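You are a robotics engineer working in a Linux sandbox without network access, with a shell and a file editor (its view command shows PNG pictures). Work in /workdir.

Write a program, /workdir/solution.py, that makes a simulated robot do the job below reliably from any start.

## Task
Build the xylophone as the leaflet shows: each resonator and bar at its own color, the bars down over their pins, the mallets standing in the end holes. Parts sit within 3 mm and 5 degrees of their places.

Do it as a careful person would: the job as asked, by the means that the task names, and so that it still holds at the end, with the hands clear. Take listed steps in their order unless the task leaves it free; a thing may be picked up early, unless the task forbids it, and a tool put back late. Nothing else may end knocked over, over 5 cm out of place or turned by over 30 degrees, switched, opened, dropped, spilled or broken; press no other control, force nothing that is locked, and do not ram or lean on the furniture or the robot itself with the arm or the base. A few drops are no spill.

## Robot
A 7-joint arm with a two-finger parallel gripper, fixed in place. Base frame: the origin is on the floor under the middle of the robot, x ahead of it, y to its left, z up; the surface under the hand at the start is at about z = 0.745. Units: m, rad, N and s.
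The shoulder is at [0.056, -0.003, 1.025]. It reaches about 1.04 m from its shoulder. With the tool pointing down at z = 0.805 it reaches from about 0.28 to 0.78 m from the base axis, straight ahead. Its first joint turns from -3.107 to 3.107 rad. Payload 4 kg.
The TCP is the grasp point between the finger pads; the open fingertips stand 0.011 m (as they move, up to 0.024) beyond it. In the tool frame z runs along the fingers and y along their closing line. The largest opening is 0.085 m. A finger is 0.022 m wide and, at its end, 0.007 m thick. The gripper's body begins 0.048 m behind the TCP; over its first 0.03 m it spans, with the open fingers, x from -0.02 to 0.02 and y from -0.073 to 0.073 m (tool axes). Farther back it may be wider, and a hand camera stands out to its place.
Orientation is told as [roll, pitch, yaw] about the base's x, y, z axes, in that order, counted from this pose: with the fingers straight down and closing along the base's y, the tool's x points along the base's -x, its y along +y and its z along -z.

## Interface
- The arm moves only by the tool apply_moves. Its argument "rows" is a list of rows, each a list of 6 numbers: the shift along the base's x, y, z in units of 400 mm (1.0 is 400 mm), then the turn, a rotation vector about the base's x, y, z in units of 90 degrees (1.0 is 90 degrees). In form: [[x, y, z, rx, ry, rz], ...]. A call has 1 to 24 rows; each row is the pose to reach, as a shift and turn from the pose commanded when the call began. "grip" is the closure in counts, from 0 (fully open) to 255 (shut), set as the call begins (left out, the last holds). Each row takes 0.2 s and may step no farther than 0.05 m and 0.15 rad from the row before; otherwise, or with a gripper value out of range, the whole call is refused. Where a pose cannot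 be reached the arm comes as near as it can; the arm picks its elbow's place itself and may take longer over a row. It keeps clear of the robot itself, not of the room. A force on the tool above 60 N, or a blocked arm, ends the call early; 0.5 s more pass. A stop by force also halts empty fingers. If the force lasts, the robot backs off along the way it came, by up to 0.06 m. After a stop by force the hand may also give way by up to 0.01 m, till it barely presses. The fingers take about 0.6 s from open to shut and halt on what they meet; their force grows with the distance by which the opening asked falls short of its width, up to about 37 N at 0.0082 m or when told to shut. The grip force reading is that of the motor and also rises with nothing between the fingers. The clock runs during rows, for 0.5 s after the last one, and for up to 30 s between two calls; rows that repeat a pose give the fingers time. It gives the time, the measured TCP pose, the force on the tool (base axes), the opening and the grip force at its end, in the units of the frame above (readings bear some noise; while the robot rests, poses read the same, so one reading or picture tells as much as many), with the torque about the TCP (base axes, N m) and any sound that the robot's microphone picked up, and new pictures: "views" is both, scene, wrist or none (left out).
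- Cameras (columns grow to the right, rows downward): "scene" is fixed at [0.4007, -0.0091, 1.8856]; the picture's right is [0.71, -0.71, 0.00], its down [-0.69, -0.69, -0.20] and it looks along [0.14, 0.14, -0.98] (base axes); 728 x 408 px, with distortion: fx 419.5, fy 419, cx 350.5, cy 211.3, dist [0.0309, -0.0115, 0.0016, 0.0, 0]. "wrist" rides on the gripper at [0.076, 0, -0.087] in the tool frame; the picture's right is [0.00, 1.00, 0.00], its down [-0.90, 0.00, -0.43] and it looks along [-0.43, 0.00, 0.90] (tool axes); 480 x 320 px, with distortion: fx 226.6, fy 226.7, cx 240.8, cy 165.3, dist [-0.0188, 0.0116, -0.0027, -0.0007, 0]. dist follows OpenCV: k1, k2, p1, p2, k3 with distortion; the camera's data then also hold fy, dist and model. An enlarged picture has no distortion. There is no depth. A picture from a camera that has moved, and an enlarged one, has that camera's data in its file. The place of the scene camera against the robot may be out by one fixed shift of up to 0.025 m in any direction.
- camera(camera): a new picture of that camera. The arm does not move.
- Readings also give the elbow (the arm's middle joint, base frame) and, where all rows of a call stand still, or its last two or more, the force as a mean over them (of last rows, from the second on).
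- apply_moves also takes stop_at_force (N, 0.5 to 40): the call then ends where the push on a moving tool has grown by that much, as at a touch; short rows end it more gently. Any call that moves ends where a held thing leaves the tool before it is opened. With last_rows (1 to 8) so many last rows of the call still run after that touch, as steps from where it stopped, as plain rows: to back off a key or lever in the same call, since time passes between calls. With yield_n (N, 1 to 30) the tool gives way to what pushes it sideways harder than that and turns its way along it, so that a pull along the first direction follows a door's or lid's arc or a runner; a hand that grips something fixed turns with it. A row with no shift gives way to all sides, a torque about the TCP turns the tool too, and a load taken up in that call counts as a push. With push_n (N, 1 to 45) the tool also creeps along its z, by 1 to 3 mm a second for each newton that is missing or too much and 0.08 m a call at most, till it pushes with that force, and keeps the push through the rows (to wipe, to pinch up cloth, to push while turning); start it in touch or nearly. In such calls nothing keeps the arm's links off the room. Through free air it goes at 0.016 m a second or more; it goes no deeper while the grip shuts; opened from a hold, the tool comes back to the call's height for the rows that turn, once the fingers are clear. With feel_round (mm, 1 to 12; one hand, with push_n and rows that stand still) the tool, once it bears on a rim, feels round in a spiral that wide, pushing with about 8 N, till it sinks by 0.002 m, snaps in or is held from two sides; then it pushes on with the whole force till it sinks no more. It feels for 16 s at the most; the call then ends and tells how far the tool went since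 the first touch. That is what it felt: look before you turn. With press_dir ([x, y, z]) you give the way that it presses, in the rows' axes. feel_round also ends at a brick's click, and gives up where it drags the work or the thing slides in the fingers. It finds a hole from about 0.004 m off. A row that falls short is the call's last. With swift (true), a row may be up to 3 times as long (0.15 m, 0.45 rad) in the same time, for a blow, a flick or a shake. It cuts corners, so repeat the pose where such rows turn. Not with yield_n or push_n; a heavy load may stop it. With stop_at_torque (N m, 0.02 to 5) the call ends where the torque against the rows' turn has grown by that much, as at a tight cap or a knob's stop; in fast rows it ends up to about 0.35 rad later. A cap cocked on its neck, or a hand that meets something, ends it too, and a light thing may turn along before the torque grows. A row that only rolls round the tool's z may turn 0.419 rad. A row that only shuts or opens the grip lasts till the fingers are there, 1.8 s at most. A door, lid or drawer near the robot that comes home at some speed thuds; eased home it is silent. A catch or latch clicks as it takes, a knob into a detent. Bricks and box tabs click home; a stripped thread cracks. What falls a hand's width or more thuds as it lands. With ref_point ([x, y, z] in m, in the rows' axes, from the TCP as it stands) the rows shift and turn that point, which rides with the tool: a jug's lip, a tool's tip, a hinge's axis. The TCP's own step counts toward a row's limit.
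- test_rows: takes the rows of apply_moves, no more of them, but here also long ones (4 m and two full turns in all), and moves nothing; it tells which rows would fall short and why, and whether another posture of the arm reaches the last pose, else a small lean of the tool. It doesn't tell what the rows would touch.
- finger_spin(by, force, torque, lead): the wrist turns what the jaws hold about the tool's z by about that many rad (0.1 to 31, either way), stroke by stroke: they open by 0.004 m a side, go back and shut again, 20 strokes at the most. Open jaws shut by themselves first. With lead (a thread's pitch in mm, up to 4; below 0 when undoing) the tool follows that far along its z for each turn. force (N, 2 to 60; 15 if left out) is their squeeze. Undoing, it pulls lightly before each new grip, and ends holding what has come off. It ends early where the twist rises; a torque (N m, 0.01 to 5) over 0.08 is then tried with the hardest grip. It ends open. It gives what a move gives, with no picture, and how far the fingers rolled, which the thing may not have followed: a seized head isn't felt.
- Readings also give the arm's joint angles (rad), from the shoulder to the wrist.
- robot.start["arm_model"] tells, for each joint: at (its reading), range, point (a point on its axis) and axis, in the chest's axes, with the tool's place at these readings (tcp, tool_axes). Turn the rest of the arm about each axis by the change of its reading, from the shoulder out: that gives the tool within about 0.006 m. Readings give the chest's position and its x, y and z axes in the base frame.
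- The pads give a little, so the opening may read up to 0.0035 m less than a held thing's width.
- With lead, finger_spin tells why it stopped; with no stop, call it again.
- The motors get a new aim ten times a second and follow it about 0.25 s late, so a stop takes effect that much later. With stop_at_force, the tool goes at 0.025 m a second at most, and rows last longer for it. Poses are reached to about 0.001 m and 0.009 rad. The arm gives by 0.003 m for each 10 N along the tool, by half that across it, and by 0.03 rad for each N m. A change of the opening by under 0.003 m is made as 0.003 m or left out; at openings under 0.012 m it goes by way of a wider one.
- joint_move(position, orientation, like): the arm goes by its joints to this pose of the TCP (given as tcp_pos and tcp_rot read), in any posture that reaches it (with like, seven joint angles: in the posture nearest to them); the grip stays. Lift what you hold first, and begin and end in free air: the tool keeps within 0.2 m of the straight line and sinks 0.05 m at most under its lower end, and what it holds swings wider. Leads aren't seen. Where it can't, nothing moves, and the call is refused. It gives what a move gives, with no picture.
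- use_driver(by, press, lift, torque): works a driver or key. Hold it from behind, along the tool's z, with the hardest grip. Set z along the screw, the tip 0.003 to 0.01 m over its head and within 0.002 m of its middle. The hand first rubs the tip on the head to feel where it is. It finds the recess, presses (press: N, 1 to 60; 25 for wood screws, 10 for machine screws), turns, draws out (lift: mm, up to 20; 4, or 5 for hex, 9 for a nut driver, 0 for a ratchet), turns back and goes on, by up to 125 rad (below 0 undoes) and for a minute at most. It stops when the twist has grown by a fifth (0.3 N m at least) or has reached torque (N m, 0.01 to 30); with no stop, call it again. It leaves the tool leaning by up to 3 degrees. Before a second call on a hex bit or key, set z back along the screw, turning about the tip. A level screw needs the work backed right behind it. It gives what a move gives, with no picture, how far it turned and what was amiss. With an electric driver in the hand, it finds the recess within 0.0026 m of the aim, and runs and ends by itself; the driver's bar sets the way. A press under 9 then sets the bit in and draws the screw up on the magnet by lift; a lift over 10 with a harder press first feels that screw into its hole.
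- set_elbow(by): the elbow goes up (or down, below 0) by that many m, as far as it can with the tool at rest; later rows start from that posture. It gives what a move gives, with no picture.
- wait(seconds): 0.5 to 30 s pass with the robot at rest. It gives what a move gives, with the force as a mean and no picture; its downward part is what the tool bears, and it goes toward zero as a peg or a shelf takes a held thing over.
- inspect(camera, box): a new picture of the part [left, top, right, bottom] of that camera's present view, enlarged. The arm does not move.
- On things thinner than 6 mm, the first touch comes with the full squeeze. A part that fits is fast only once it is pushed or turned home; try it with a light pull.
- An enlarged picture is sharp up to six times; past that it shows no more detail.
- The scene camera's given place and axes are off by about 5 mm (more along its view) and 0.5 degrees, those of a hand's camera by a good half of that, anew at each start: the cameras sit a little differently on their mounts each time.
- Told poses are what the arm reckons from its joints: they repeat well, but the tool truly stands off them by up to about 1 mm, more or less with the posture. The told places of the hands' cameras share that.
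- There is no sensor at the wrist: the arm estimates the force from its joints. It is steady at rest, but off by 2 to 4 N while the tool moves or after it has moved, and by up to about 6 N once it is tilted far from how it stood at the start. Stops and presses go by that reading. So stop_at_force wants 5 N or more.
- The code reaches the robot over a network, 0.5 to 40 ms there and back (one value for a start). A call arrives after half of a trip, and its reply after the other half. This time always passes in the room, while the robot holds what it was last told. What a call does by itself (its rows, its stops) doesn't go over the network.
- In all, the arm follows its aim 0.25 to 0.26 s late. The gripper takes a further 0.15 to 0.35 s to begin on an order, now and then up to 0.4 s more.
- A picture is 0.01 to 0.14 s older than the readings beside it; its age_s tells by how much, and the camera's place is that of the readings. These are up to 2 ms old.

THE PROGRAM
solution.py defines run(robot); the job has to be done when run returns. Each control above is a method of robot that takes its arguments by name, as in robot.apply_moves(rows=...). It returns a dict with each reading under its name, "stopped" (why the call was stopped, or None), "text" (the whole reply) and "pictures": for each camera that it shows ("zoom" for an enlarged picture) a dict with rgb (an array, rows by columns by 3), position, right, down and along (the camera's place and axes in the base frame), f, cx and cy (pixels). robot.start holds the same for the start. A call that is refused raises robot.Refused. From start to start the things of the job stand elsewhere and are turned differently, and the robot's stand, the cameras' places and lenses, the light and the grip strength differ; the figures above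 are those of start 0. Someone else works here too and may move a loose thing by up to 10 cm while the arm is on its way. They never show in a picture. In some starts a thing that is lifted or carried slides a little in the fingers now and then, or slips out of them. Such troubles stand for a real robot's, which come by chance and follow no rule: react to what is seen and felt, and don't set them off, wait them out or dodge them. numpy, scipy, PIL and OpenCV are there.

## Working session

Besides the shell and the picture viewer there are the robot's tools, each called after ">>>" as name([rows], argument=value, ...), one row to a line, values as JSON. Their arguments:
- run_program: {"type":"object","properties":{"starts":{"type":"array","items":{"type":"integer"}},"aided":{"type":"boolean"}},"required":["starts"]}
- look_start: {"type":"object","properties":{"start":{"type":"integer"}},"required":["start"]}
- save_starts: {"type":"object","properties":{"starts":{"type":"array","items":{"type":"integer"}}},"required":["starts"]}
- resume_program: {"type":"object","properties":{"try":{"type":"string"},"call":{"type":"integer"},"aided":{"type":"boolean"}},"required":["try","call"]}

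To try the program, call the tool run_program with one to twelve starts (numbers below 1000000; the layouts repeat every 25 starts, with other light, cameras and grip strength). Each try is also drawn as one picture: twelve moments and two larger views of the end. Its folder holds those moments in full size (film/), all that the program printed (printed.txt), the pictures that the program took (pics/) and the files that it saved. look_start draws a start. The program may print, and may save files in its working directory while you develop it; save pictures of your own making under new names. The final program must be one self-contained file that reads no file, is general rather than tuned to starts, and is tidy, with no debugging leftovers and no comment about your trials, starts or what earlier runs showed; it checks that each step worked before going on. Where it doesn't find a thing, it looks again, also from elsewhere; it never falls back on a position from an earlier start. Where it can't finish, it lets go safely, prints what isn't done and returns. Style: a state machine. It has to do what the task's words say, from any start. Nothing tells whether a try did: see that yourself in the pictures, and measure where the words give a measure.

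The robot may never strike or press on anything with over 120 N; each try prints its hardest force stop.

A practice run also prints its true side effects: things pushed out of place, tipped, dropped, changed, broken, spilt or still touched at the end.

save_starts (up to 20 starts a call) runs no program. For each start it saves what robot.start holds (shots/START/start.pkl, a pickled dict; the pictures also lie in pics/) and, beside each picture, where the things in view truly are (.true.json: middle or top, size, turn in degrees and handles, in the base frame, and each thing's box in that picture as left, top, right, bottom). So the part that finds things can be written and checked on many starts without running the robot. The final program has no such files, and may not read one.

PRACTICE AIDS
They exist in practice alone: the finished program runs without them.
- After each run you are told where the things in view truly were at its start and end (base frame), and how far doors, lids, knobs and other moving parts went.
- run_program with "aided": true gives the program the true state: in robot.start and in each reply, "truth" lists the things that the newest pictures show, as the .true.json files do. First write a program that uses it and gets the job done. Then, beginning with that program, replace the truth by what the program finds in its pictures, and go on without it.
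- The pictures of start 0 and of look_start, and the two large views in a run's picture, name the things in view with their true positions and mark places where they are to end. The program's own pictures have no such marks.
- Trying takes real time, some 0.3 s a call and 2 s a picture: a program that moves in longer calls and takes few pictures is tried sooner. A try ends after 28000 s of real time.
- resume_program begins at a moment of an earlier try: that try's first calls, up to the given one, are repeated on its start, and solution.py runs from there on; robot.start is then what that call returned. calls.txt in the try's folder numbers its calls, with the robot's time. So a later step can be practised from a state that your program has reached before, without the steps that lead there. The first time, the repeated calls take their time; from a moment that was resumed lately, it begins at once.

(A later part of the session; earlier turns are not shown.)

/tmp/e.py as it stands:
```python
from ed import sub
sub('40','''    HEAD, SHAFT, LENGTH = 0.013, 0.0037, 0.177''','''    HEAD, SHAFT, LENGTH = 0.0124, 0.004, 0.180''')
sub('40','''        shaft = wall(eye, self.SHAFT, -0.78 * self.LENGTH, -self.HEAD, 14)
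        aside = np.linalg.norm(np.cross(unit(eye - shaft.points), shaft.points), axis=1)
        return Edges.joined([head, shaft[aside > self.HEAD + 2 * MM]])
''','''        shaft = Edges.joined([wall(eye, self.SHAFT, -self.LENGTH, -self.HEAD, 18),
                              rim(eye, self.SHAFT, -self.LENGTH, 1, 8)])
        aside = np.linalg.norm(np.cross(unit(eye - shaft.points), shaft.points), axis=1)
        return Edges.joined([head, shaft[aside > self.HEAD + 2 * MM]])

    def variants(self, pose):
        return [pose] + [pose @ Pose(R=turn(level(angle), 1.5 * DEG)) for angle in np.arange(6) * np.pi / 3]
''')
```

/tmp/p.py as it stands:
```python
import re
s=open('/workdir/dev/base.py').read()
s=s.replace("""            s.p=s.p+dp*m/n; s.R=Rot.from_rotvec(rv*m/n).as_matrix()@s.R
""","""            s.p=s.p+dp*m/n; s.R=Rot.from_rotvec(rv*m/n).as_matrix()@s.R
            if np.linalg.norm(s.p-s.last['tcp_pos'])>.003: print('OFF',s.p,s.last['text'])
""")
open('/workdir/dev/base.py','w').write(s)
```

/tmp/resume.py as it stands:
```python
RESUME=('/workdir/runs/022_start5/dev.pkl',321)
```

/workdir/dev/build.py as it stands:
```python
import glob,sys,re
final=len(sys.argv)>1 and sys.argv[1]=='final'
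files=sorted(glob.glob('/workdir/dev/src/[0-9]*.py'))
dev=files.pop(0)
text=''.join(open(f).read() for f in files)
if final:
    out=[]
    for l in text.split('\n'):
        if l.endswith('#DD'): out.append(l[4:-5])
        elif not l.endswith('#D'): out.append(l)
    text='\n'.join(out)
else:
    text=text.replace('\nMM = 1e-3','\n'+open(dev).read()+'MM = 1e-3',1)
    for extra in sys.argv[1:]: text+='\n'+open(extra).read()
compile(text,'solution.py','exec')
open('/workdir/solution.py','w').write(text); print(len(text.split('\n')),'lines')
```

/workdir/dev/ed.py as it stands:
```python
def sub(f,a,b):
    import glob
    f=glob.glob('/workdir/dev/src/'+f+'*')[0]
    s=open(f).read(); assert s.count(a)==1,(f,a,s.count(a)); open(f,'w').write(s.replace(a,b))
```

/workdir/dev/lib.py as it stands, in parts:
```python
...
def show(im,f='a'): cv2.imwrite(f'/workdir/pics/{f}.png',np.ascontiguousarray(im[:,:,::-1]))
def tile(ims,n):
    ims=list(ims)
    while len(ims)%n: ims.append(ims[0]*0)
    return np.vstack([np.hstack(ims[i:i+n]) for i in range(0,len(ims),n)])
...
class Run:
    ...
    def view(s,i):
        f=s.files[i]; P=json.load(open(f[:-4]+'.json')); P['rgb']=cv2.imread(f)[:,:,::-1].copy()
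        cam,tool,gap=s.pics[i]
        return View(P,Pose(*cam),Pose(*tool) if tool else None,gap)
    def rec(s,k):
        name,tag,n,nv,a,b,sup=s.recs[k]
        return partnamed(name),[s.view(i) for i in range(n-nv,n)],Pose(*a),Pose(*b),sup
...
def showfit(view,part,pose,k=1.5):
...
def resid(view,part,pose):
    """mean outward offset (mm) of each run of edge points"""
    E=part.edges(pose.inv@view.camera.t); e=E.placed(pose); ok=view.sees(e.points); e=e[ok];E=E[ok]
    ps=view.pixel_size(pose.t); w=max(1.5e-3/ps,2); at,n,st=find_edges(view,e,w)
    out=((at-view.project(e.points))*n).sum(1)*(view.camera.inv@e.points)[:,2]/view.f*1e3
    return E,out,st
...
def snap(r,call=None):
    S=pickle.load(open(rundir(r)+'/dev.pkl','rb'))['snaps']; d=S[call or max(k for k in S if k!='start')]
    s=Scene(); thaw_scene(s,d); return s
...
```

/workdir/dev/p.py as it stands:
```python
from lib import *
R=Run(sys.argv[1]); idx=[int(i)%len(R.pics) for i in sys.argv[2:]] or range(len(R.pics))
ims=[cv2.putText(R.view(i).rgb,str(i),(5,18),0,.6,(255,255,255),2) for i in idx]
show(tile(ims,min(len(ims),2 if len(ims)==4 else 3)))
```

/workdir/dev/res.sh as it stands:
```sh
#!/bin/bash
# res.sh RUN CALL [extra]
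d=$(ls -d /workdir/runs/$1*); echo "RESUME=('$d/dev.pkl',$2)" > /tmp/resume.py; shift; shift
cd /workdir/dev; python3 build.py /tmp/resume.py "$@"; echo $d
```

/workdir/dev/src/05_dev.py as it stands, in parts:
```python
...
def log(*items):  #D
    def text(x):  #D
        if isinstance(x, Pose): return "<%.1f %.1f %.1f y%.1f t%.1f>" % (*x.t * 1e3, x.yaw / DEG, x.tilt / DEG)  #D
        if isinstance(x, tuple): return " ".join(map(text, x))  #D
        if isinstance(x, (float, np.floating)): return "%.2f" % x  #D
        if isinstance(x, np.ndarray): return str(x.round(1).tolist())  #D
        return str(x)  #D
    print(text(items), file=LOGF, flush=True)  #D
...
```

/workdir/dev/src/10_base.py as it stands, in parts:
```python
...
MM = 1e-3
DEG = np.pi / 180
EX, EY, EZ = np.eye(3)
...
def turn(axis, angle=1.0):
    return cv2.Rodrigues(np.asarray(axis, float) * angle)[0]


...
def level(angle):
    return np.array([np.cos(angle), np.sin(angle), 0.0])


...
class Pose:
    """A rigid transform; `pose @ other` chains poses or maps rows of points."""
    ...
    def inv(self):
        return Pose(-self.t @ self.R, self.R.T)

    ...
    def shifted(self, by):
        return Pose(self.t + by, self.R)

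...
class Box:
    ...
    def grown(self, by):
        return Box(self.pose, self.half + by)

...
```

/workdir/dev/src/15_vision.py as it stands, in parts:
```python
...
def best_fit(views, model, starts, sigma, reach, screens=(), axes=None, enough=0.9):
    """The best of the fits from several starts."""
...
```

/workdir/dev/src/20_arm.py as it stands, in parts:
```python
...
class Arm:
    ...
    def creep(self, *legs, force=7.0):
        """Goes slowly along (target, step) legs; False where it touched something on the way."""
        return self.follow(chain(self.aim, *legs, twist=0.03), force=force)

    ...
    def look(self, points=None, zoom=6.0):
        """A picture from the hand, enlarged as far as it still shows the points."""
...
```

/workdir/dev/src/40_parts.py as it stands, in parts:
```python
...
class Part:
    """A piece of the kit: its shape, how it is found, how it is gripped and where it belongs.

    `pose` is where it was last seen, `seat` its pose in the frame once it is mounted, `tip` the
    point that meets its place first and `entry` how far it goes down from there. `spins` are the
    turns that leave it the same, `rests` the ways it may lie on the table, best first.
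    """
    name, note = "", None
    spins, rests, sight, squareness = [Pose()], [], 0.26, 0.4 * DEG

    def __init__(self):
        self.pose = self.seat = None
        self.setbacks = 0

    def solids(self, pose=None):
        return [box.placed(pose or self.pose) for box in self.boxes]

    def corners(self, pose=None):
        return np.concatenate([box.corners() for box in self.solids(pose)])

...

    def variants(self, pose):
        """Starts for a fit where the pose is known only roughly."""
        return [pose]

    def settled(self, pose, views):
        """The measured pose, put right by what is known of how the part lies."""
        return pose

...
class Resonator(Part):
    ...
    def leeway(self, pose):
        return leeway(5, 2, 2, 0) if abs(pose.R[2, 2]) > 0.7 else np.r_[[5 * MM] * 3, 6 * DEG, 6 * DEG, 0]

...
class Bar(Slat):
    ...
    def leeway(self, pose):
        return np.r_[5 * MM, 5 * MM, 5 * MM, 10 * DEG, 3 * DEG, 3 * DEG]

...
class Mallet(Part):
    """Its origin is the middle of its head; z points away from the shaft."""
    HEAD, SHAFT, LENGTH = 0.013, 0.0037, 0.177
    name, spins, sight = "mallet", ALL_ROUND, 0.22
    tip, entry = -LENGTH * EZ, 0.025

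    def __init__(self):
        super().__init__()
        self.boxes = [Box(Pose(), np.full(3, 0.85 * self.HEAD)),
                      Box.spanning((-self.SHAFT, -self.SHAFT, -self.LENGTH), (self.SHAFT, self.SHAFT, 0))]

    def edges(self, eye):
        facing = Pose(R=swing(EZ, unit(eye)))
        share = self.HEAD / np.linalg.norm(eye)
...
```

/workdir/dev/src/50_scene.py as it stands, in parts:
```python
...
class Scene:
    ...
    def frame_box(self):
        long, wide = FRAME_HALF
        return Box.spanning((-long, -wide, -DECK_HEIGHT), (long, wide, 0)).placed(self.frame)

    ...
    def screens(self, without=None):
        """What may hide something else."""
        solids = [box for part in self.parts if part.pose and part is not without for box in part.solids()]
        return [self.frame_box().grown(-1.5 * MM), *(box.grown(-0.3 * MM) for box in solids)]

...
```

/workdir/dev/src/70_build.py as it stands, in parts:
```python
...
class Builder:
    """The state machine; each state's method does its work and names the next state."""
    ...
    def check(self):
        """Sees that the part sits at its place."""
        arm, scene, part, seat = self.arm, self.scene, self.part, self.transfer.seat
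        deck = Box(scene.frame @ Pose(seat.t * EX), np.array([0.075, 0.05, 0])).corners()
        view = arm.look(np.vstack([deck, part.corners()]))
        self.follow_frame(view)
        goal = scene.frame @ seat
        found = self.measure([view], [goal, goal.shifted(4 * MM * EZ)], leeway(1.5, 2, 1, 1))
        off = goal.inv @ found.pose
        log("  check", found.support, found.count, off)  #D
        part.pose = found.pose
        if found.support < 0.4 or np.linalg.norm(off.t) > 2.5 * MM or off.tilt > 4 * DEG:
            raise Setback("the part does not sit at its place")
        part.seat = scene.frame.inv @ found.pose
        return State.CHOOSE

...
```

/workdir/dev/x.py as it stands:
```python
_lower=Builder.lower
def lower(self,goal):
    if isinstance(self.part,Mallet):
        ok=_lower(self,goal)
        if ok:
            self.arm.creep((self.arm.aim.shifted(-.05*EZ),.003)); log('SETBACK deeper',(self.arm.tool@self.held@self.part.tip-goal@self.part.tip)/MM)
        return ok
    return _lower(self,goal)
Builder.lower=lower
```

>>> resume_program(try="022_start5", call=321)

```text
start 5: the program ran to its end; ended at 581 s after 27 calls; force stops 0; side effects: none; picture: runs/023_start5/film.png
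truly, at the start (base frame, m): xylophone frame middle [0.564, -0.003, 0.793], turned -85.0 degrees; red resonator middle [0.486, -0.313, 0.795], turned -90.0 degrees; red xylophone bar middle [0.495, 0.332, 0.761], turned 1.0 degrees; orange resonator middle [0.428, -0.257, 0.791], turned -90.0 degrees; orange xylophone bar middle [0.621, 0.326, 0.761], turned 1.0 degrees; yellow resonator middle [0.544, -0.313, 0.787], turned -90.0 degrees; yellow xylophone bar middle [0.36, 0.337, 0.761], turned -175.0 degrees; green resonator middle [0.37, -0.257, 0.785], turned -90.0 degrees; green xylophone bar middle [0.579, 0.333, 0.761], turned 1.0 degrees; teal resonator middle [0.428, -0.313, 0.781], turned -90.0 degrees; teal xylophone bar middle [0.453, 0.323, 0.761], turned 1.0 degrees; blue resonator middle [0.544, -0.257, 0.778], turned -90.0 degrees; blue xylophone bar middle [0.663, 0.335, 0.761], turned 1.0 degrees; purple resonator middle [0.37, -0.313, 0.776], turned -90.0 degrees; purple xylophone bar middle [0.537, 0.325, 0.761], turned 1.0 degrees; pink resonator middle [0.486, -0.257, 0.774], turned -90.0 degrees
truly, at the end (base frame, m): xylophone frame middle [0.564, -0.003, 0.793], turned -85.0 degrees; red resonator middle [0.553, 0.137, 0.801], turned -40.0 degrees; red xylophone bar middle [0.552, 0.139, 0.853], turned -85.0 degrees; orange resonator middle [0.556, 0.098, 0.805], turned 4.0 degrees; orange xylophone bar middle [0.556, 0.097, 0.853], turned -85.0 degrees; yellow resonator middle [0.559, 0.057, 0.809], turned 6.0 degrees; yellow xylophone bar middle [0.559, 0.059, 0.853], turned -85.0 degrees; green resonator middle [0.563, 0.018, 0.811], turned 7.0 degrees; green xylophone bar middle [0.562, 0.017, 0.853], turned -85.0 degrees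; teal resonator middle [0.566, -0.023, 0.815], turned -84.0 degrees; teal xylophone bar middle [0.565, -0.021, 0.853], turned -85.0 degrees; blue resonator middle [0.57, -0.063, 0.818], turned 168.0 degrees; blue xylophone bar middle [0.568, -0.061, 0.853], turned -85.0 degrees; purple resonator middle [0.573, -0.103, 0.82], turned -99.0 degrees; purple xylophone bar middle [0.572, -0.101, 0.853], turned -85.0 degrees; pink resonator middle [0.576, -0.141, 0.821], turned 4.0 degrees
Not mounted: mallet, mallet
```

```bash
cd /workdir/dev && PYTHONPATH=. python3 /tmp/e.py; ./res.sh 022 321 x.py; tail -22 /workdir/runs/023_start5/log.txt
```

```text
1776 lines
/workdir/runs/022_start5
541 #321 LOCATE mallet
  aside 0.82 54 <-1.6 0.0 -3.5 y-0.0 t2.1>
  plan 0.00 <0.0 0.0 13.6 y0.0 t180.0> seat tool <625.5 -252.0 992.0 y-24.9 t177.0> -24.98
  above 0.58 0.25 54 <-0.4 0.3 -1.4 y0.0 t0.3> <625.6 -253.5 927.0 y-85.0 t2.8>
SETBACK mallet the part is not where it was
545 #325 RECOVER mallet
548 #329 FIND_FRAME mallet
  seek 0.67 0.42 54 <588.9 0.7 829.4 y-86.3 t0.0>
  seek 0.68 0.37 54 <538.8 -4.0 829.2 y-84.7 t0.0>
  seek 0.69 0.40 69 <533.9 -4.3 829.4 y-84.4 t0.0>
  seek 0.70 0.57 59 <573.8 -0.7 829.2 y-84.3 t0.0>
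  seek 0.38 0.42 63 <565.1 -156.5 829.8 y96.1 t0.0>
  seek 0.64 0.59 17 <581.5 2.8 827.2 y-84.7 t0.0>
  seek 0.48 0.16 50 <534.5 89.7 830.2 y-84.1 t0.0>
  seek 0.68 0.49 73 <578.6 -0.6 829.3 y-84.9 t0.0>
577 #346 PARK mallet
```

>>> resume_program(try="022_start5", call=321)

```text
start 5: the program ran to its end; ended at 604 s after 40 calls; force stops 0; side effects: none; picture: runs/024_start5/film.png
truly, at the start (base frame, m): xylophone frame middle [0.564, -0.003, 0.793], turned -85.0 degrees; red resonator middle [0.486, -0.313, 0.795], turned -90.0 degrees; red xylophone bar middle [0.495, 0.332, 0.761], turned 1.0 degrees; orange resonator middle [0.428, -0.257, 0.791], turned -90.0 degrees; orange xylophone bar middle [0.621, 0.326, 0.761], turned 1.0 degrees; yellow resonator middle [0.544, -0.313, 0.787], turned -90.0 degrees; yellow xylophone bar middle [0.36, 0.337, 0.761], turned -175.0 degrees; green resonator middle [0.37, -0.257, 0.785], turned -90.0 degrees; green xylophone bar middle [0.579, 0.333, 0.761], turned 1.0 degrees; teal resonator middle [0.428, -0.313, 0.781], turned -90.0 degrees; teal xylophone bar middle [0.453, 0.323, 0.761], turned 1.0 degrees; blue resonator middle [0.544, -0.257, 0.778], turned -90.0 degrees; blue xylophone bar middle [0.663, 0.335, 0.761], turned 1.0 degrees; purple resonator middle [0.37, -0.313, 0.776], turned -90.0 degrees; purple xylophone bar middle [0.537, 0.325, 0.761], turned 1.0 degrees; pink resonator middle [0.486, -0.257, 0.774], turned -90.0 degrees
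truly, at the end (base frame, m): xylophone frame middle [0.564, -0.003, 0.793], turned -85.0 degrees; red resonator middle [0.553, 0.137, 0.801], turned -40.0 degrees; red xylophone bar middle [0.552, 0.139, 0.853], turned -85.0 degrees; orange resonator middle [0.556, 0.098, 0.805], turned 4.0 degrees; orange xylophone bar middle [0.556, 0.097, 0.853], turned -85.0 degrees; yellow resonator middle [0.559, 0.057, 0.809], turned 6.0 degrees; yellow xylophone bar middle [0.559, 0.059, 0.853], turned -85.0 degrees; green resonator middle [0.563, 0.018, 0.811], turned 7.0 degrees; green xylophone bar middle [0.562, 0.017, 0.853], turned -85.0 degrees; teal resonator middle [0.566, -0.023, 0.815], turned -84.0 degrees; teal xylophone bar middle [0.565, -0.021, 0.853], turned -85.0 degrees; blue resonator middle [0.57, -0.063, 0.818], turned 168.0 degrees; blue xylophone bar middle [0.568, -0.061, 0.853], turned -85.0 degrees; purple resonator middle [0.573, -0.103, 0.82], turned -99.0 degrees; purple xylophone bar middle [0.572, -0.101, 0.853], turned -85.0 degrees; pink resonator middle [0.576, -0.141, 0.821], turned 4.0 degrees
Not mounted: mallet, mallet
```

```bash
cd /workdir/dev && cat /workdir/runs/024_start5/log.txt | cut -c1-170
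```

```text
541 #321 LOCATE mallet
  aside 0.80 70 <-0.1 0.2 1.2 y0.0 t0.8>
  plan 0.00 <0.0 0.0 13.7 y0.0 t180.0> seat tool <624.8 -256.2 996.8 y-25.0 t178.6> -24.95
  above 0.78 0.83 70 <0.8 -0.2 1.7 y-0.0 t0.3> <625.3 -256.2 934.8 y-85.0 t1.4>
545 #325 PICK mallet
  gripped 24.80 18.80 [0.1, -0.2, -0.1] [0.3, 0.7, 2.4]
551 #328 MOUNT mallet
  frame 0.90 55 <0.3 -0.2 -0.0 y0.1 t0.0>
  held 0.90 72 [-0.2, 0.1, 0.7] [0.2, 0.0, -0.0]
  frame 0.81 57 <-0.0 -0.2 -0.0 y-0.0 t0.0>
  held 0.92 72 [-0.4, 0.1, 0.6] [0.0, 0.0, -0.0]
    line [0.8, -0.7, 1.0] [-2.2, -0.6, -0.0]
    line [-0.1, -0.1, -0.2] [-2.2, -0.6, -0.0]
  lowered [0.2, 0.3, -0.8] [-2.2, -0.6, -0.0] [0.7, 0.2, 1.3] 24.80
  stop stopped in row 7: the force on the tool changed by as much as was asked; the commanded pose now lies on the row's line, as far along as the tool got [0.2, -0.3, 0.
SETBACK deeper [1.8, 0.8, -11.1]
567 #337 CHECK mallet
  frame 0.75 45 <0.0 -0.1 0.2 y-0.1 t0.0>
  check 0.47 60 <-0.3 -1.6 4.4 y-0.0 t0.3>
SETBACK mallet the part does not sit at its place
567 #338 RECOVER mallet
570 #342 FIND_FRAME mallet
  seek 0.68 0.45 54 <589.7 0.8 829.5 y-86.2 t0.0>
  seek 0.68 0.40 53 <590.9 1.1 829.6 y-86.7 t0.0>
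  seek 0.69 0.38 54 <535.8 -3.8 829.6 y-84.9 t0.0>
  seek 0.70 0.51 52 <574.1 -0.8 829.4 y-84.5 t0.0>
  seek 0.38 0.41 64 <564.9 -156.6 830.2 y96.1 t0.0>
  seek 0.64 0.55 55 <582.2 0.7 829.2 y-84.7 t0.0>
  seek 0.47 0.17 51 <534.5 89.8 831.1 y-84.5 t0.0>
  seek 0.68 0.46 72 <578.7 -0.5 829.4 y-84.8 t0.0>
600 #359 PARK mallet
```

```bash
cd /workdir/dev && python3 p.py 024 2 3 4 5 6 0; grep stop /workdir/runs/024_start5/log.txt | cut -c150-; cat /workdir/runs/024_start5/calls.txt | tail -42 | head -20 | cut -c1-200
```

```text
ol got [0.2, -0.3, 0.4] [0.7, 0.4, 39.4]
320 541.2 s apply_moves
321 541.2 s inspect
322 543.4 s apply_moves
323 543.4 s inspect
324 545.4 s apply_moves
325 545.4 s inspect
326 547.9 s apply_moves
327 549.6 s apply_moves
328 551.3 s apply_moves
329 555.7 s apply_moves
330 555.7 s inspect
331 557.2 s apply_moves
332 557.2 s inspect
333 558.6 s apply_moves
334 561.9 s apply_moves
335 563.8 s apply_moves
336 565.5 s apply_moves
337 567.2 s apply_moves
338 567.2 s inspect
339 567.3 s inspectTraceback (most recent call last):
  File "/workdir/dev/p.py", line 4, in <module>
    show(tile(ims,min(len(ims),2 if len(ims)==4 else 3)))
         ~~~~^^^^^^^^^^^^^^^^^^^^^^^^^^^^^^^^^^^^^^^^^^^
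  File "/workdir/dev/lib.py", line 16, in tile
    return np.vstack([np.hstack(ims[i:i+n]) for i in range(0,len(ims),n)])
                      ~~~~~~~~~^^^^^^^^^^^^
    return _nx.concatenate(arrs, 1, dtype=dtype, casting=casting)
           ~~~~~~~~~~~~~~~^^^^^^^^^^^^^^^^^^^^^^^^^^^^^^^^^^^^^^^
ValueError: all the input array dimensions except for the concatenation axis must match exactly, but along dimension 0, the array at index 0 has size 320 and the array at index 1 has size 409
```

View /workdir/pics/a.png

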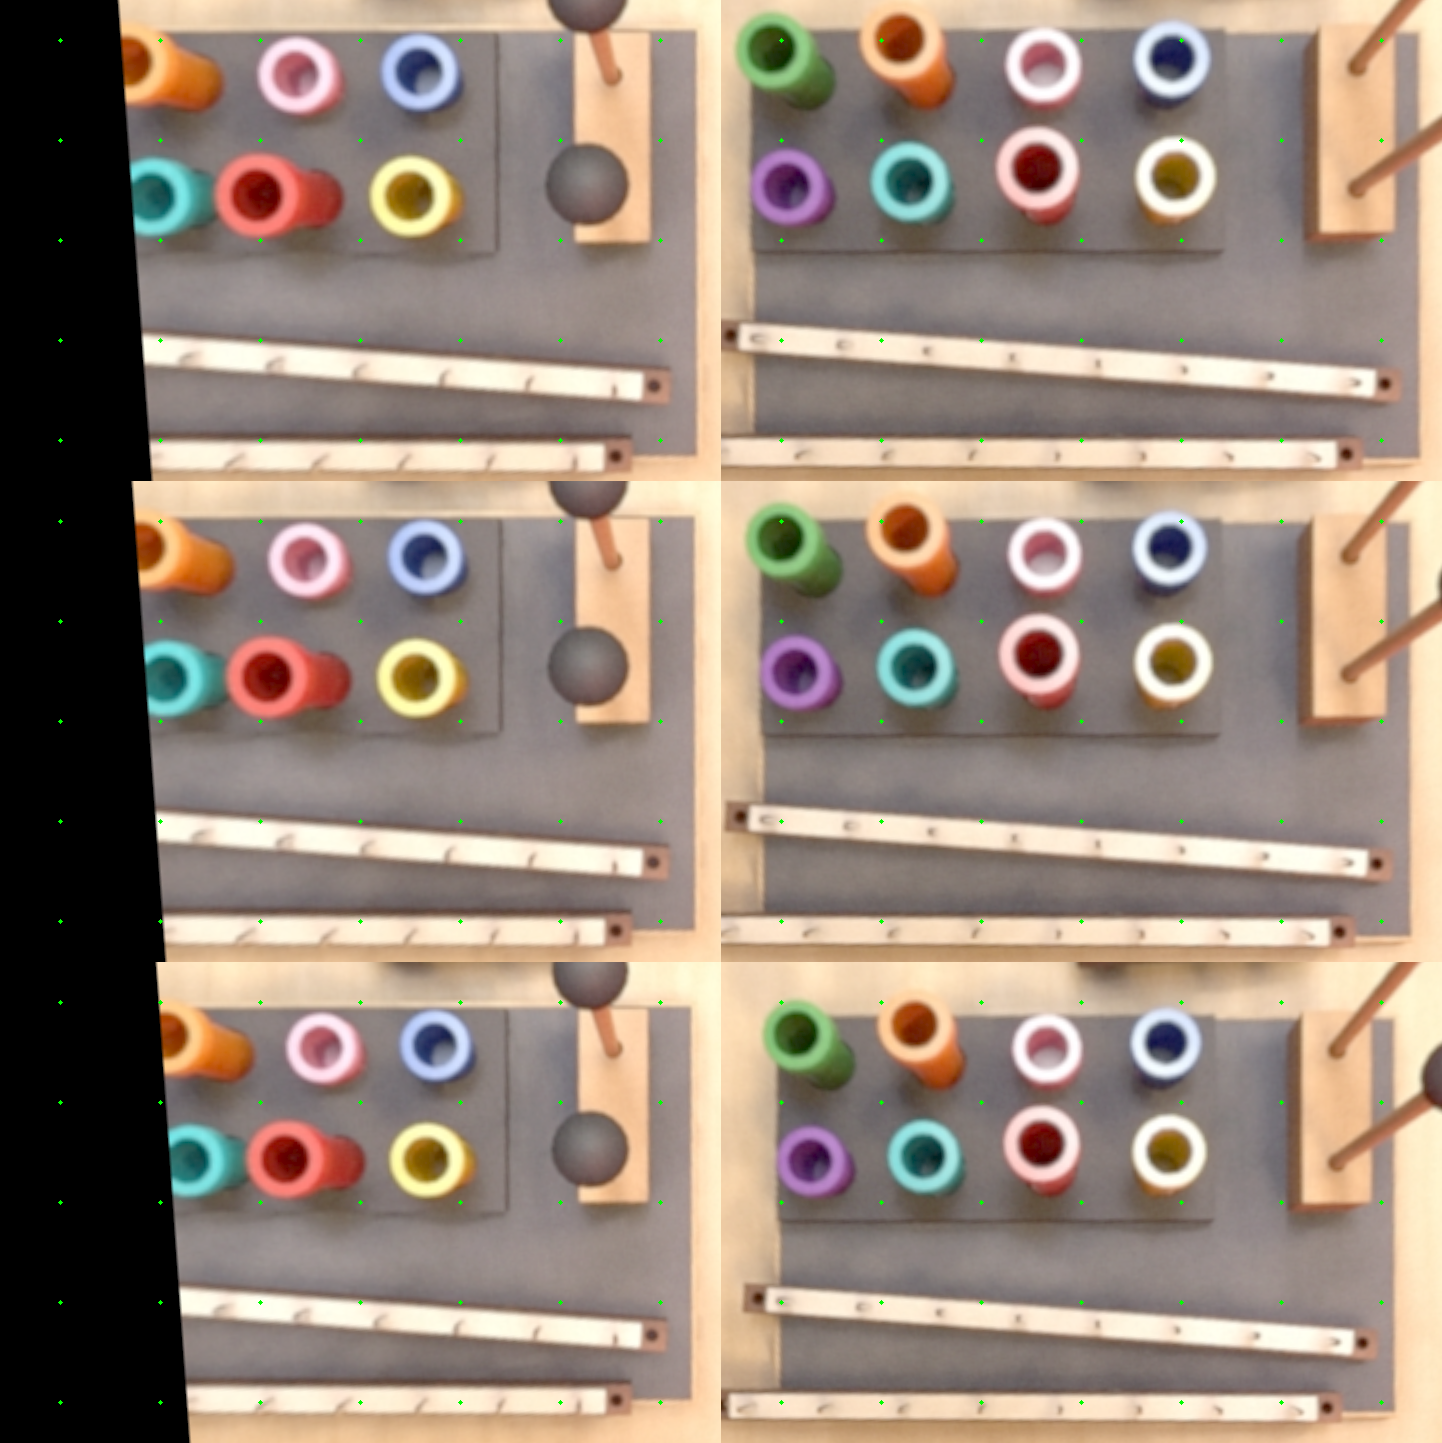

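View /workdir/runs/024_start5/film.png

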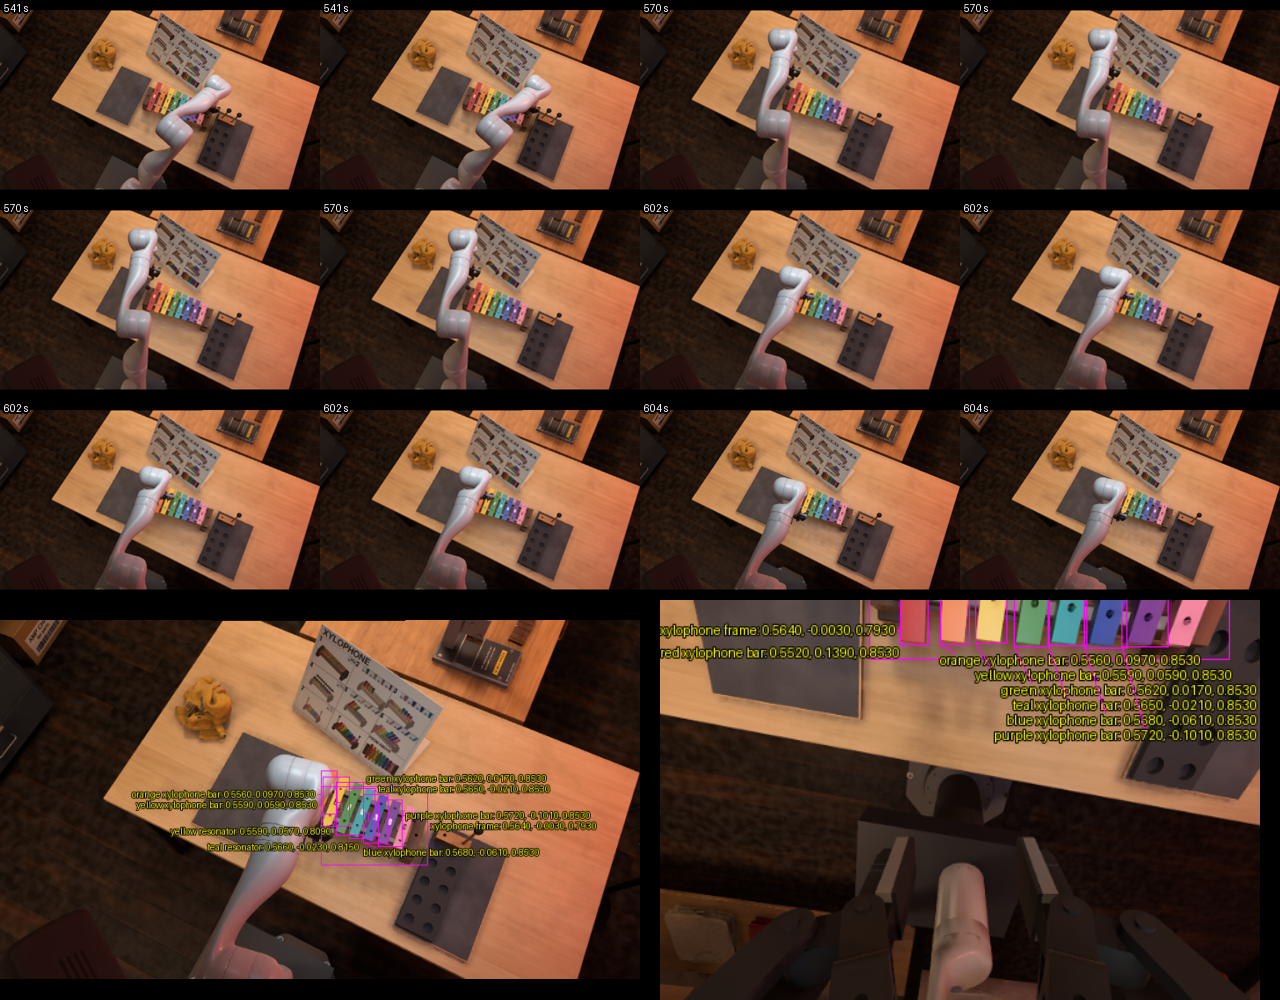

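```bash
cd /workdir/dev && sed -i 's/ims=\[cv2.putText(R.view(i).rgb,/ims=[cv2.putText(cv2.resize(R.view(i).rgb,(480,320)),/' p.py && python3 p.py 024 0 1 2 3 4 5; grep stop /workdir/runs/024_start5/log.txt | cut -c150-
```

```text
ol got [0.2, -0.3, 0.4] [0.7, 0.4, 39.4]
```

View /workdir/pics/a.png

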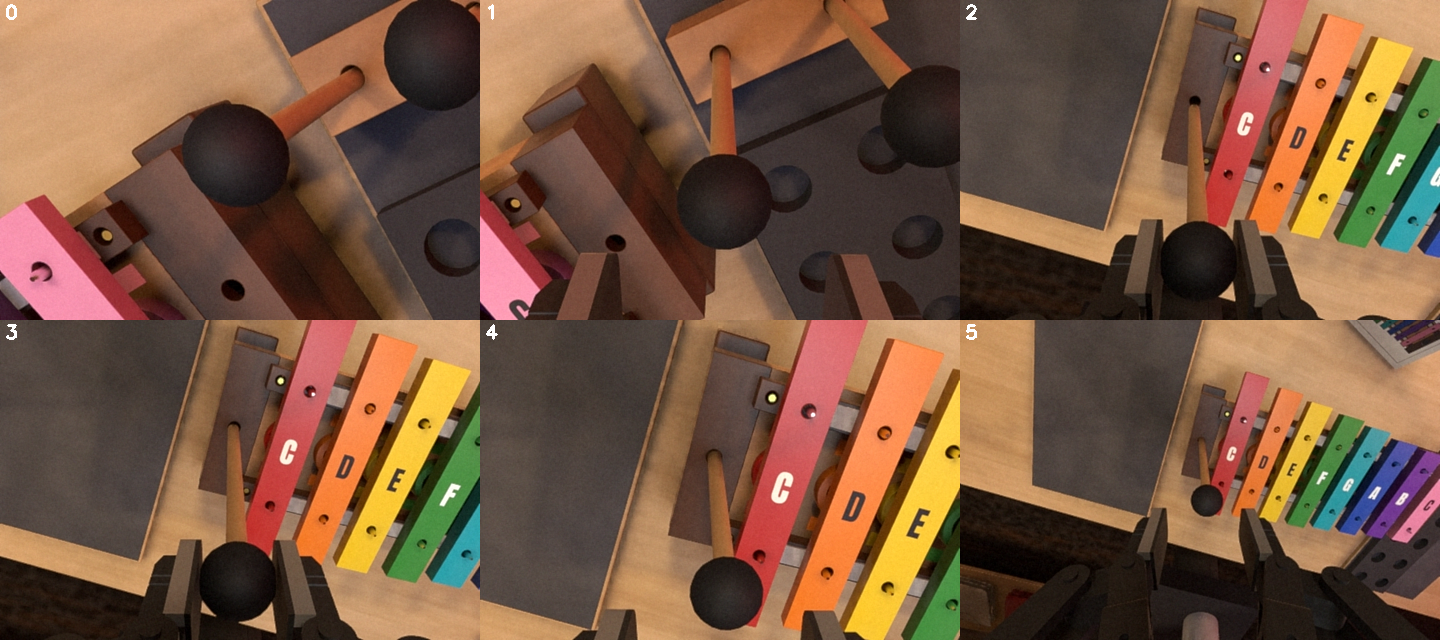

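```bash
cd /workdir/dev && cat > /tmp/a.py <<'EOF'
from lib import *
R=Run('024'); s=snap('024',321); m=Mallet()
V=[R.view(i) for i in (4,5)]
for d in (.025,.030,.035,.040):
    g=s.frame@Pose((-.18,0,.18-d))
    f=best_fit(V,m.edges,m.variants(g),leeway(3,4,2,0),3*MM,[s.frame_box().grown(-.001)])
    o=s.frame.inv@f.pose
    print(d,f.support,f.count,o.t*1e3,(o@m.tip)*1e3,o.tilt/DEG)
for k in range(len(R.recs)):
    p,Vs,a,b,sup=R.rec(k)
    if R.recs[k][1]=='held':
        E,out,st=resid(Vs[-1],p,b); print(np.round(out[:32].mean(),2),out[32:].round(1),st[32:].round(1))
EOF
PYTHONPATH=. python3 /tmp/a.py
```

```text
Traceback (most recent call last):
  File "/tmp/a.py", line 1, in <module>
    from lib import *
  File "/workdir/dev/lib.py", line 2, in <module>
    import numpy as np,cv2
ModuleNotFoundError: No module named 'cv2'
```

```bash
cd /workdir/dev && python3 - < /tmp/a.py
```

```text
0.025 0.525351881980896 120 [-177.08   -0.89  155.31] [-178.84   -2.58  -24.67] 0.777766242926783
0.03 0.5062099099159241 112 [-177.56    0.04  149.72] [-178.15   -4.54  -30.22] 1.4696911427550419
0.035 0.4507564902305603 108 [-177.93    0.87  145.2 ] [-178.02   -5.08  -34.7 ] 1.8973116376043972
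0.04 0.48832938075065613 108 [-177.59    0.06  141.14] [-178.2    -4.93  -38.79] 1.5989303802429018
-0.07 [-0.   0.   0.   0.1  0.1  0.1  0.   0.1  0.   0.1 -0.   0.1  0.   0.2 -0.   0.   0.2  0.1  0.1 -0.1  0.1  0.2  0.1  0.1  0.   0.  -0.  -0.1  0.
  0.  -0.  -0.1 -0.2 -0.   0.  -0.1  0.   0.1 -0.1 -0.1] [1. 1. 1. 1. 1. 1. 1. 1. 1. 1. 1. 1. 1. 1. 1. 1. 1. 1. 1. 1. 1. 1. 1. 1. 1. 1. 1. 1. 1. 1. 1. 1. 1. 1. 1. 1. 1. 1. 1. 1.]
-0.06 [-0.2 -0.  -0.1  0.1  0.1  0.1  0.1  0.1  0.1  0.1  0.2  0.   0.2  0.   0.4  0.  -0.   0.   0.   0.1  0.2  0.2 -0.   0.1  0.  -0.   0.  -0.   0.1
  0.1  0.  -0.   0.   0.1  0.  -0.1 -0.1  0.   0.   0. ] [1. 1. 1. 1. 1. 1. 1. 1. 1. 1. 1. 1. 1. 1. 1. 1. 1. 1. 1. 1. 1. 1. 1. 1. 1. 1. 1. 1. 1. 1. 1. 1. 1. 1. 1. 1. 1. 1. 1. 1.]
```

```bash
cd /workdir/dev && cat > /tmp/a.py <<'EOF'
from lib import *
R=Run('024'); s=snap('024',321); m=Mallet()
V=[R.view(i) for i in (4,)]
ims=[]
for d in (.025,.035):
  for tl in (0,1.5,3):
    g=s.frame@Pose((-.18,0,-d/2))
    starts=[g@Pose(R=turn(level(a),tl*DEG))@Pose((0,0,.18-d/2)) for a in np.arange(8)*np.pi/4]
    f=best_fit(V,m.edges,starts,leeway(3,4,2,0),3*MM,[s.frame_box().grown(-.001)])
    o=s.frame.inv@f.pose
    print(d,tl,f.support,f.count,o.t*1e3,(o@m.tip)*1e3,o.tilt/DEG)
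  ims.append(showfit(V[0],m,f.pose))
show(tile(ims,2))
EOF
python3 - < /tmp/a.py
```

```text
0.025 0 0.47199034690856934 58 [-177.12   -0.21  154.65] [-178.88   -2.75  -25.32] 0.9837240108945611
0.025 1.5 0.6206896305084229 58 [-175.84   -1.57  155.55] [-179.17   -3.15  -24.41] 1.1700778663087603
0.025 3 0.6666666865348816 57 [-174.64   -5.69  152.19] [-179.96   -0.74  -27.67] 2.313678313095631
0.035 0 0.39512667059898376 54 [-178.07    0.4   144.14] [-179.33   -0.69  -35.85] 0.5288799190315068
0.035 1.5 0.48971161246299744 56 [-175.88   -3.22  144.77] [-179.52   -1.92  -35.19] 1.2309986480692001
0.035 3 1.0 56 [-173.52   -9.38  143.82] [-180.08   -0.66  -35.85] 3.475657454255915
```

View /workdir/pics/a.png

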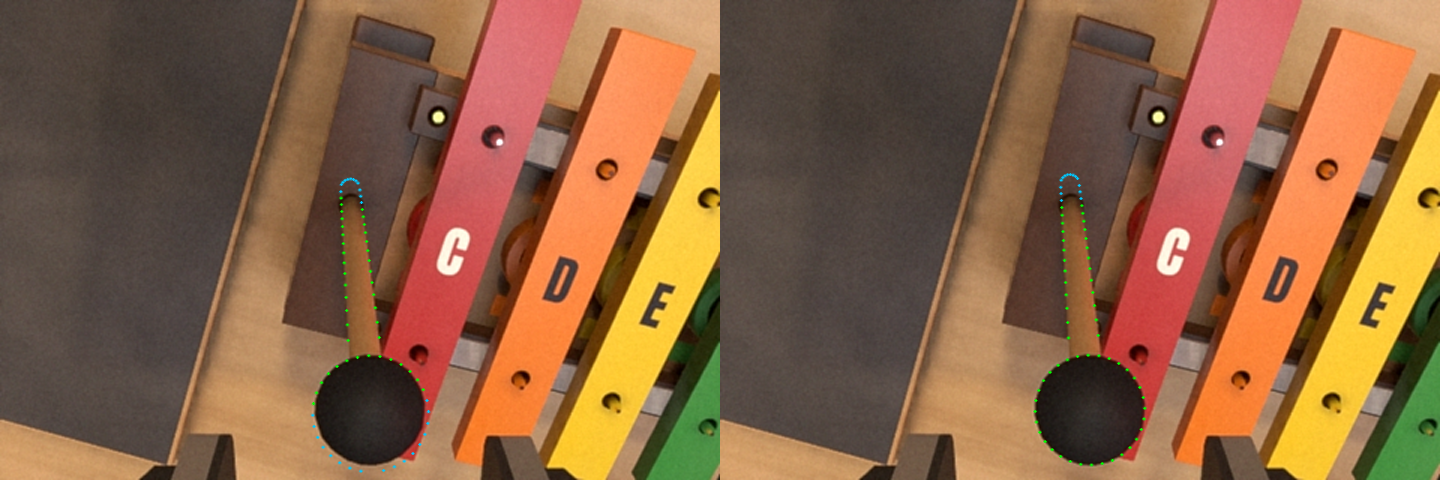

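```bash
cd /workdir/dev && python3 - <<'EOF'
from ed import sub
sub('40','''    tip, entry = -LENGTH * EZ, 0.025
''','''    tip, entry = -LENGTH * EZ, 0.035
''')
sub('40','''    def variants(self, pose):
        return [pose] + [pose @ Pose(R=turn(level(angle), 1.5 * DEG)) for angle in np.arange(6) * np.pi / 3]
''','''    def leanings(self, pose, pivot):
        return [pose] + [pose @ Pose(pivot, turn(level(angle * DEG), lean * DEG)) @ Pose(-pivot)
                         for lean, step in ((1.6, 60), (3.2, 30)) for angle in range(0, 360, step)]

    def variants(self, pose):
        return self.leanings(pose, 0 * EZ)

    def seatings(self, goal):
        return self.leanings(goal, self.anchor)
''')
sub('40','''    tip, entry = -LENGTH * EZ, 0.035
''','''    tip, entry = -LENGTH * EZ, 0.035
    anchor = tip + entry / 2 * EZ
''')
sub('40','''    spins, rests, sight, squareness = [Pose()], [], 0.26, 0.4 * DEG
''','''    spins, rests, sight, squareness, anchor = [Pose()], [], 0.26, 0.4 * DEG, 0 * EZ
''')
sub('40','''    def settled(self, pose, views):
        """The measured pose, put right''','''    def seatings(self, goal):
        """Starts for a fit where the part should be at its place."""
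        return [goal, goal.shifted(4 * MM * EZ)]

    def sits_at(self, goal, pose):
        off = goal.inv @ pose
        return np.linalg.norm(off @ self.anchor - self.anchor) < 2.5 * MM and off.tilt < 4.5 * DEG

    def settled(self, pose, views):
        """The measured pose, put right''')
sub('70','''[goal, goal.shifted(4 * MM * EZ)], leeway(1.5, 2, 1, 1))''','''part.seatings(goal), leeway(1.5, 2, 1, 1))''')
sub('70','''        if found.support < 0.4 or np.linalg.norm(off.t) > 2.5 * MM or off.tilt > 4 * DEG:''','''        if found.support < 0.4 or not part.sits_at(goal, found.pose):''')
sub('70','''        off = goal.inv @ found.pose
        log("  check", found.support, found.count, off)  #D''','''        log("  check", found.support, found.count, goal.inv @ found.pose)  #D''')
EOF
./res.sh 022 321
```

```text
1781 lines
/workdir/runs/022_start5
```

>>> resume_program(try="022_start5", call=321)

```text
start 5: the program ran to its end; ended at 590 s after 32 calls; force stops 0; side effects: none; picture: runs/025_start5/film.png
truly, at the start (base frame, m): xylophone frame middle [0.564, -0.003, 0.793], turned -85.0 degrees; red resonator middle [0.486, -0.313, 0.795], turned -90.0 degrees; red xylophone bar middle [0.495, 0.332, 0.761], turned 1.0 degrees; orange resonator middle [0.428, -0.257, 0.791], turned -90.0 degrees; orange xylophone bar middle [0.621, 0.326, 0.761], turned 1.0 degrees; yellow resonator middle [0.544, -0.313, 0.787], turned -90.0 degrees; yellow xylophone bar middle [0.36, 0.337, 0.761], turned -175.0 degrees; green resonator middle [0.37, -0.257, 0.785], turned -90.0 degrees; green xylophone bar middle [0.579, 0.333, 0.761], turned 1.0 degrees; teal resonator middle [0.428, -0.313, 0.781], turned -90.0 degrees; teal xylophone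 bar middle [0.453, 0.323, 0.761], turned 1.0 degrees; blue resonator middle [0.544, -0.257, 0.778], turned -90.0 degrees; blue xylophone bar middle [0.663, 0.335, 0.761], turned 1.0 degrees; purple resonator middle [0.37, -0.313, 0.776], turned -90.0 degrees; purple xylophone bar middle [0.537, 0.325, 0.761], turned 1.0 degrees; pink resonator middle [0.486, -0.257, 0.774], turned -90.0 degrees
truly, at the end (base frame, m): xylophone frame middle [0.564, -0.003, 0.793], turned -85.0 degrees; red resonator middle [0.553, 0.137, 0.801], turned -40.0 degrees; red xylophone bar middle [0.552, 0.139, 0.853], turned -85.0 degrees; orange resonator middle [0.556, 0.098, 0.805], turned 4.0 degrees; orange xylophone bar middle [0.556, 0.097, 0.853], turned -85.0 degrees; yellow resonator middle [0.559, 0.057, 0.809], turned 6.0 degrees; yellow xylophone bar middle [0.559, 0.059, 0.853], turned -85.0 degrees; green resonator middle [0.563, 0.018, 0.811], turned 7.0 degrees; green xylophone bar middle [0.562, 0.017, 0.853], turned -85.0 degrees; teal resonator middle [0.566, -0.023, 0.815], turned -84.0 degrees; teal xylophone bar middle [0.565, -0.021, 0.853], turned -85.0 degrees; blue resonator middle [0.57, -0.063, 0.818], turned 168.0 degrees; blue xylophone bar middle [0.568, -0.061, 0.853], turned -85.0 degrees; purple resonator middle [0.573, -0.103, 0.82], turned -99.0 degrees; purple xylophone bar middle [0.572, -0.101, 0.853], turned -85.0 degrees; pink resonator middle [0.576, -0.141, 0.821], turned 4.0 degrees
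The xylophone is built.
```

```bash
cd /workdir/dev && cat /workdir/runs/025_start5/log.txt | cut -c1-170
```

```text
541 #321 LOCATE mallet
  aside 0.80 70 <-0.1 0.2 1.1 y0.0 t0.8>
  plan 0.00 <0.0 0.0 13.7 y0.0 t180.0> seat tool <624.8 -256.1 996.8 y-25.0 t178.6> -24.95
  above 0.79 0.80 70 <0.8 -0.2 1.8 y-0.0 t0.3> <625.3 -256.2 934.8 y-85.0 t1.4>
545 #325 PICK mallet
  gripped 24.80 19.00 [0.2, -0.5, 0.7] [0.8, 0.5, 3.4]
551 #328 MOUNT mallet
  frame 0.89 48 <0.4 -0.3 -0.1 y0.1 t0.0>
  held 0.86 72 [-0.5, 0.1, 1.0] [0.3, 0.3, 0.0]
  frame 0.81 57 <-0.1 -0.3 -0.1 y-0.1 t0.0>
  held 0.97 72 [-0.2, 0.1, 0.4] [0.0, -0.0, -0.0]
    line [-0.4, 0.3, 0.4] [1.0, 2.0, -0.0]
  lowered [0.3, -0.3, -0.9] [1.0, 0.8, 0.0] [1.0, -0.3, 0.8] 24.80
564 #335 CHECK mallet
  frame 0.78 45 <0.1 0.3 0.1 y-0.0 t0.0>
  check 0.98 54 <3.2 5.7 -1.0 y-0.0 t2.4>
564 #336 CHOOSE mallet
564 #336 LOCATE mallet
  aside 0.84 68 <1.1 -0.2 0.8 y-0.0 t1.1>
  plan 0.00 <0.0 0.0 13.7 y0.0 t180.0> seat tool <625.3 -310.6 997.2 y-25.0 t178.4> -24.95
  above 0.76 0.77 72 <-0.3 0.6 0.7 y0.0 t2.6> <625.2 -311.9 934.3 y-85.0 t1.4>
569 #340 PICK mallet
  gripped 24.80 18.80 [-0.2, -0.2, -0.1] [0.7, -0.7, 2.7]
575 #343 MOUNT mallet
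  frame 0.77 52 <-0.8 -0.4 -0.0 y0.1 t0.0>
  held 0.99 72 [-0.6, 0.1, 0.9] [0.3, 0.1, -0.0]
  frame 0.72 50 <0.2 0.6 -0.1 y-0.1 t0.0>
  held 0.97 72 [-0.1, -0.0, 0.1] [0.0, -0.1, -0.0]
    line [-0.1, 0.3, -0.2] [2.2, 0.5, 0.0]
  lowered [0.2, -0.4, -0.5] [2.2, 0.5, 0.0] [0.8, -0.9, 3.1] 24.80
587 #350 CHECK mallet
  frame 0.71 43 <-0.0 -0.2 -0.1 y-0.1 t0.0>
  check 1.00 54 <-0.2 7.2 -0.8 y0.0 t2.5>
587 #351 CHOOSE mallet
587 #351 REVIEW mallet
587 #351 PARK mallet
```

```bash
cd /workdir/dev && cat > x.py <<'EOF'
def lower(self, goal):
    arm, part = self.arm, self.part
    part.pose = arm.tool @ self.held
    lift = (part.pose @ part.tip - goal @ part.tip)[2]
    inside, near, home = (arm.aim.shifted((height - lift) * EZ) for height in (part.entry - 0.005, 0.003, -0.0007))
    side = arm.aim.R[:,0]*(0.0018 if not any(isinstance(p,Mallet) for p in self.scene.mounted) else 0.0026)
    log("side", self.scene.frame.R.T@side/MM)
    arm.creep((inside, 0.0015), (near.shifted(side), 0.005), (home.shifted(side), 0.0015))
    part.pose = arm.tool @ self.held
    log("  lowered", self.scene.frame.R.T @ (part.pose @ part.tip - goal @ part.tip) / MM, arm.reading["contact_force"])
    return True
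Builder.lower=lower
_check=Builder.check
def check(self):
    r=_check(self); m=self.part
    for t in (0,3,20):
        if t: self.arm.robot.wait(seconds=t)
        v=self.arm.look(m.corners()); g=self.scene.frame@Pose((np.sign(m.seat.t[0])*.18,0,.145))
        f=best_fit([v],m.edges,[m.pose]+m.seatings(g),leeway(2,.5,2,0),3*MM,self.scene.screens(m)); o=g.inv@f.pose
        log('later',t,f.support,'head',o.t/MM,'rim',o@(-.145*EZ)/MM,'tip',o@m.tip/MM,o.tilt/DEG)
    return r
Builder.check=check
EOF
./res.sh 022 321 x.py
```

```text
1804 lines
/workdir/runs/022_start5
```

>>> resume_program(try="022_start5", call=321)

```text
start 5: the program ran to its end; ended at 643 s after 45 calls; force stops 0; side effects: none; picture: runs/026_start5/film.png
truly, at the start (base frame, m): xylophone frame middle [0.564, -0.003, 0.793], turned -85.0 degrees; red resonator middle [0.486, -0.313, 0.795], turned -90.0 degrees; red xylophone bar middle [0.495, 0.332, 0.761], turned 1.0 degrees; orange resonator middle [0.428, -0.257, 0.791], turned -90.0 degrees; orange xylophone bar middle [0.621, 0.326, 0.761], turned 1.0 degrees; yellow resonator middle [0.544, -0.313, 0.787], turned -90.0 degrees; yellow xylophone bar middle [0.36, 0.337, 0.761], turned -175.0 degrees; green resonator middle [0.37, -0.257, 0.785], turned -90.0 degrees; green xylophone bar middle [0.579, 0.333, 0.761], turned 1.0 degrees; teal resonator middle [0.428, -0.313, 0.781], turned -90.0 degrees; teal xylophone bar middle [0.453, 0.323, 0.761], turned 1.0 degrees; blue resonator middle [0.544, -0.257, 0.778], turned -90.0 degrees; blue xylophone bar middle [0.663, 0.335, 0.761], turned 1.0 degrees; purple resonator middle [0.37, -0.313, 0.776], turned -90.0 degrees; purple xylophone bar middle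 [0.537, 0.325, 0.761], turned 1.0 degrees; pink resonator middle [0.486, -0.257, 0.774], turned -90.0 degrees
truly, at the end (base frame, m): xylophone frame middle [0.564, -0.003, 0.793], turned -85.0 degrees; red resonator middle [0.553, 0.137, 0.801], turned -40.0 degrees; red xylophone bar middle [0.552, 0.139, 0.853], turned -85.0 degrees; orange resonator middle [0.556, 0.098, 0.805], turned 4.0 degrees; orange xylophone bar middle [0.556, 0.097, 0.853], turned -85.0 degrees; yellow resonator middle [0.559, 0.057, 0.809], turned 6.0 degrees; yellow xylophone bar middle [0.559, 0.059, 0.853], turned -85.0 degrees; green xylophone bar middle [0.562, 0.017, 0.853], turned -85.0 degrees; teal xylophone bar middle [0.565, -0.021, 0.853], turned -85.0 degrees; blue xylophone bar middle [0.568, -0.061, 0.853], turned -85.0 degrees; purple resonator middle [0.573, -0.103, 0.82], turned -99.0 degrees; purple xylophone bar middle [0.572, -0.101, 0.853], turned -85.0 degrees; pink resonator middle [0.576, -0.141, 0.821], turned 4.0 degrees; pink xylophone bar middle [0.577, -0.142, 0.853], turned -85.0 degrees; pin rail middle [0.521, -0.006, 0.848], turned -85.0 degrees; xylophone mallet middle [0.546, 0.179, 0.891], turned -45.0 degrees
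The xylophone is built.
```

```bash
cd /workdir/dev && grep -E "side |lowered|later|check|SETB" /workdir/runs/026_start5/log.txt | cut -c1-170
```

```text
  aside 0.85 70 <-0.1 0.1 1.3 y0.0 t0.8>
side [-0.5, 1.7, 0.0]
  lowered [-0.7, 1.1, -0.7] [0.0, -1.3, 2.7]
  check 1.00 56 <-4.5 7.7 -1.5 y0.0 t3.2>
later 0 1.00 head [-6.2, -6.4, -1.4] rim [-0.6, -0.4, -146.2] tip [0.7, 1.1, -181.2] 3.27
later 3 1.00 head [-6.3, -6.4, -1.4] rim [-0.6, -0.3, -146.2] tip [0.7, 1.2, -181.2] 3.29
later 20 1.00 head [-6.2, -6.4, -1.5] rim [-0.6, -0.4, -146.2] tip [0.7, 1.1, -181.2] 3.26
  aside 0.80 70 <1.1 -0.0 0.5 y-0.0 t1.0>
side [1.3, 2.2, -0.0]
  lowered [1.3, 2.1, -0.6] [0.1, -1.1, 3.2]
  check 0.98 54 <8.2 -2.1 -1.0 y0.0 t2.7>
later 0 1.00 head [5.9, 6.0, -0.9] rim [1.1, 1.2, -145.8] tip [-0.0, 0.0, -180.7] 2.69
later 3 1.00 head [5.9, 6.0, -0.9] rim [1.1, 1.2, -145.8] tip [-0.0, 0.0, -180.7] 2.68
later 20 1.00 head [5.9, 6.0, -0.9] rim [1.2, 1.2, -145.8] tip [0.0, 0.1, -180.7] 2.67
```

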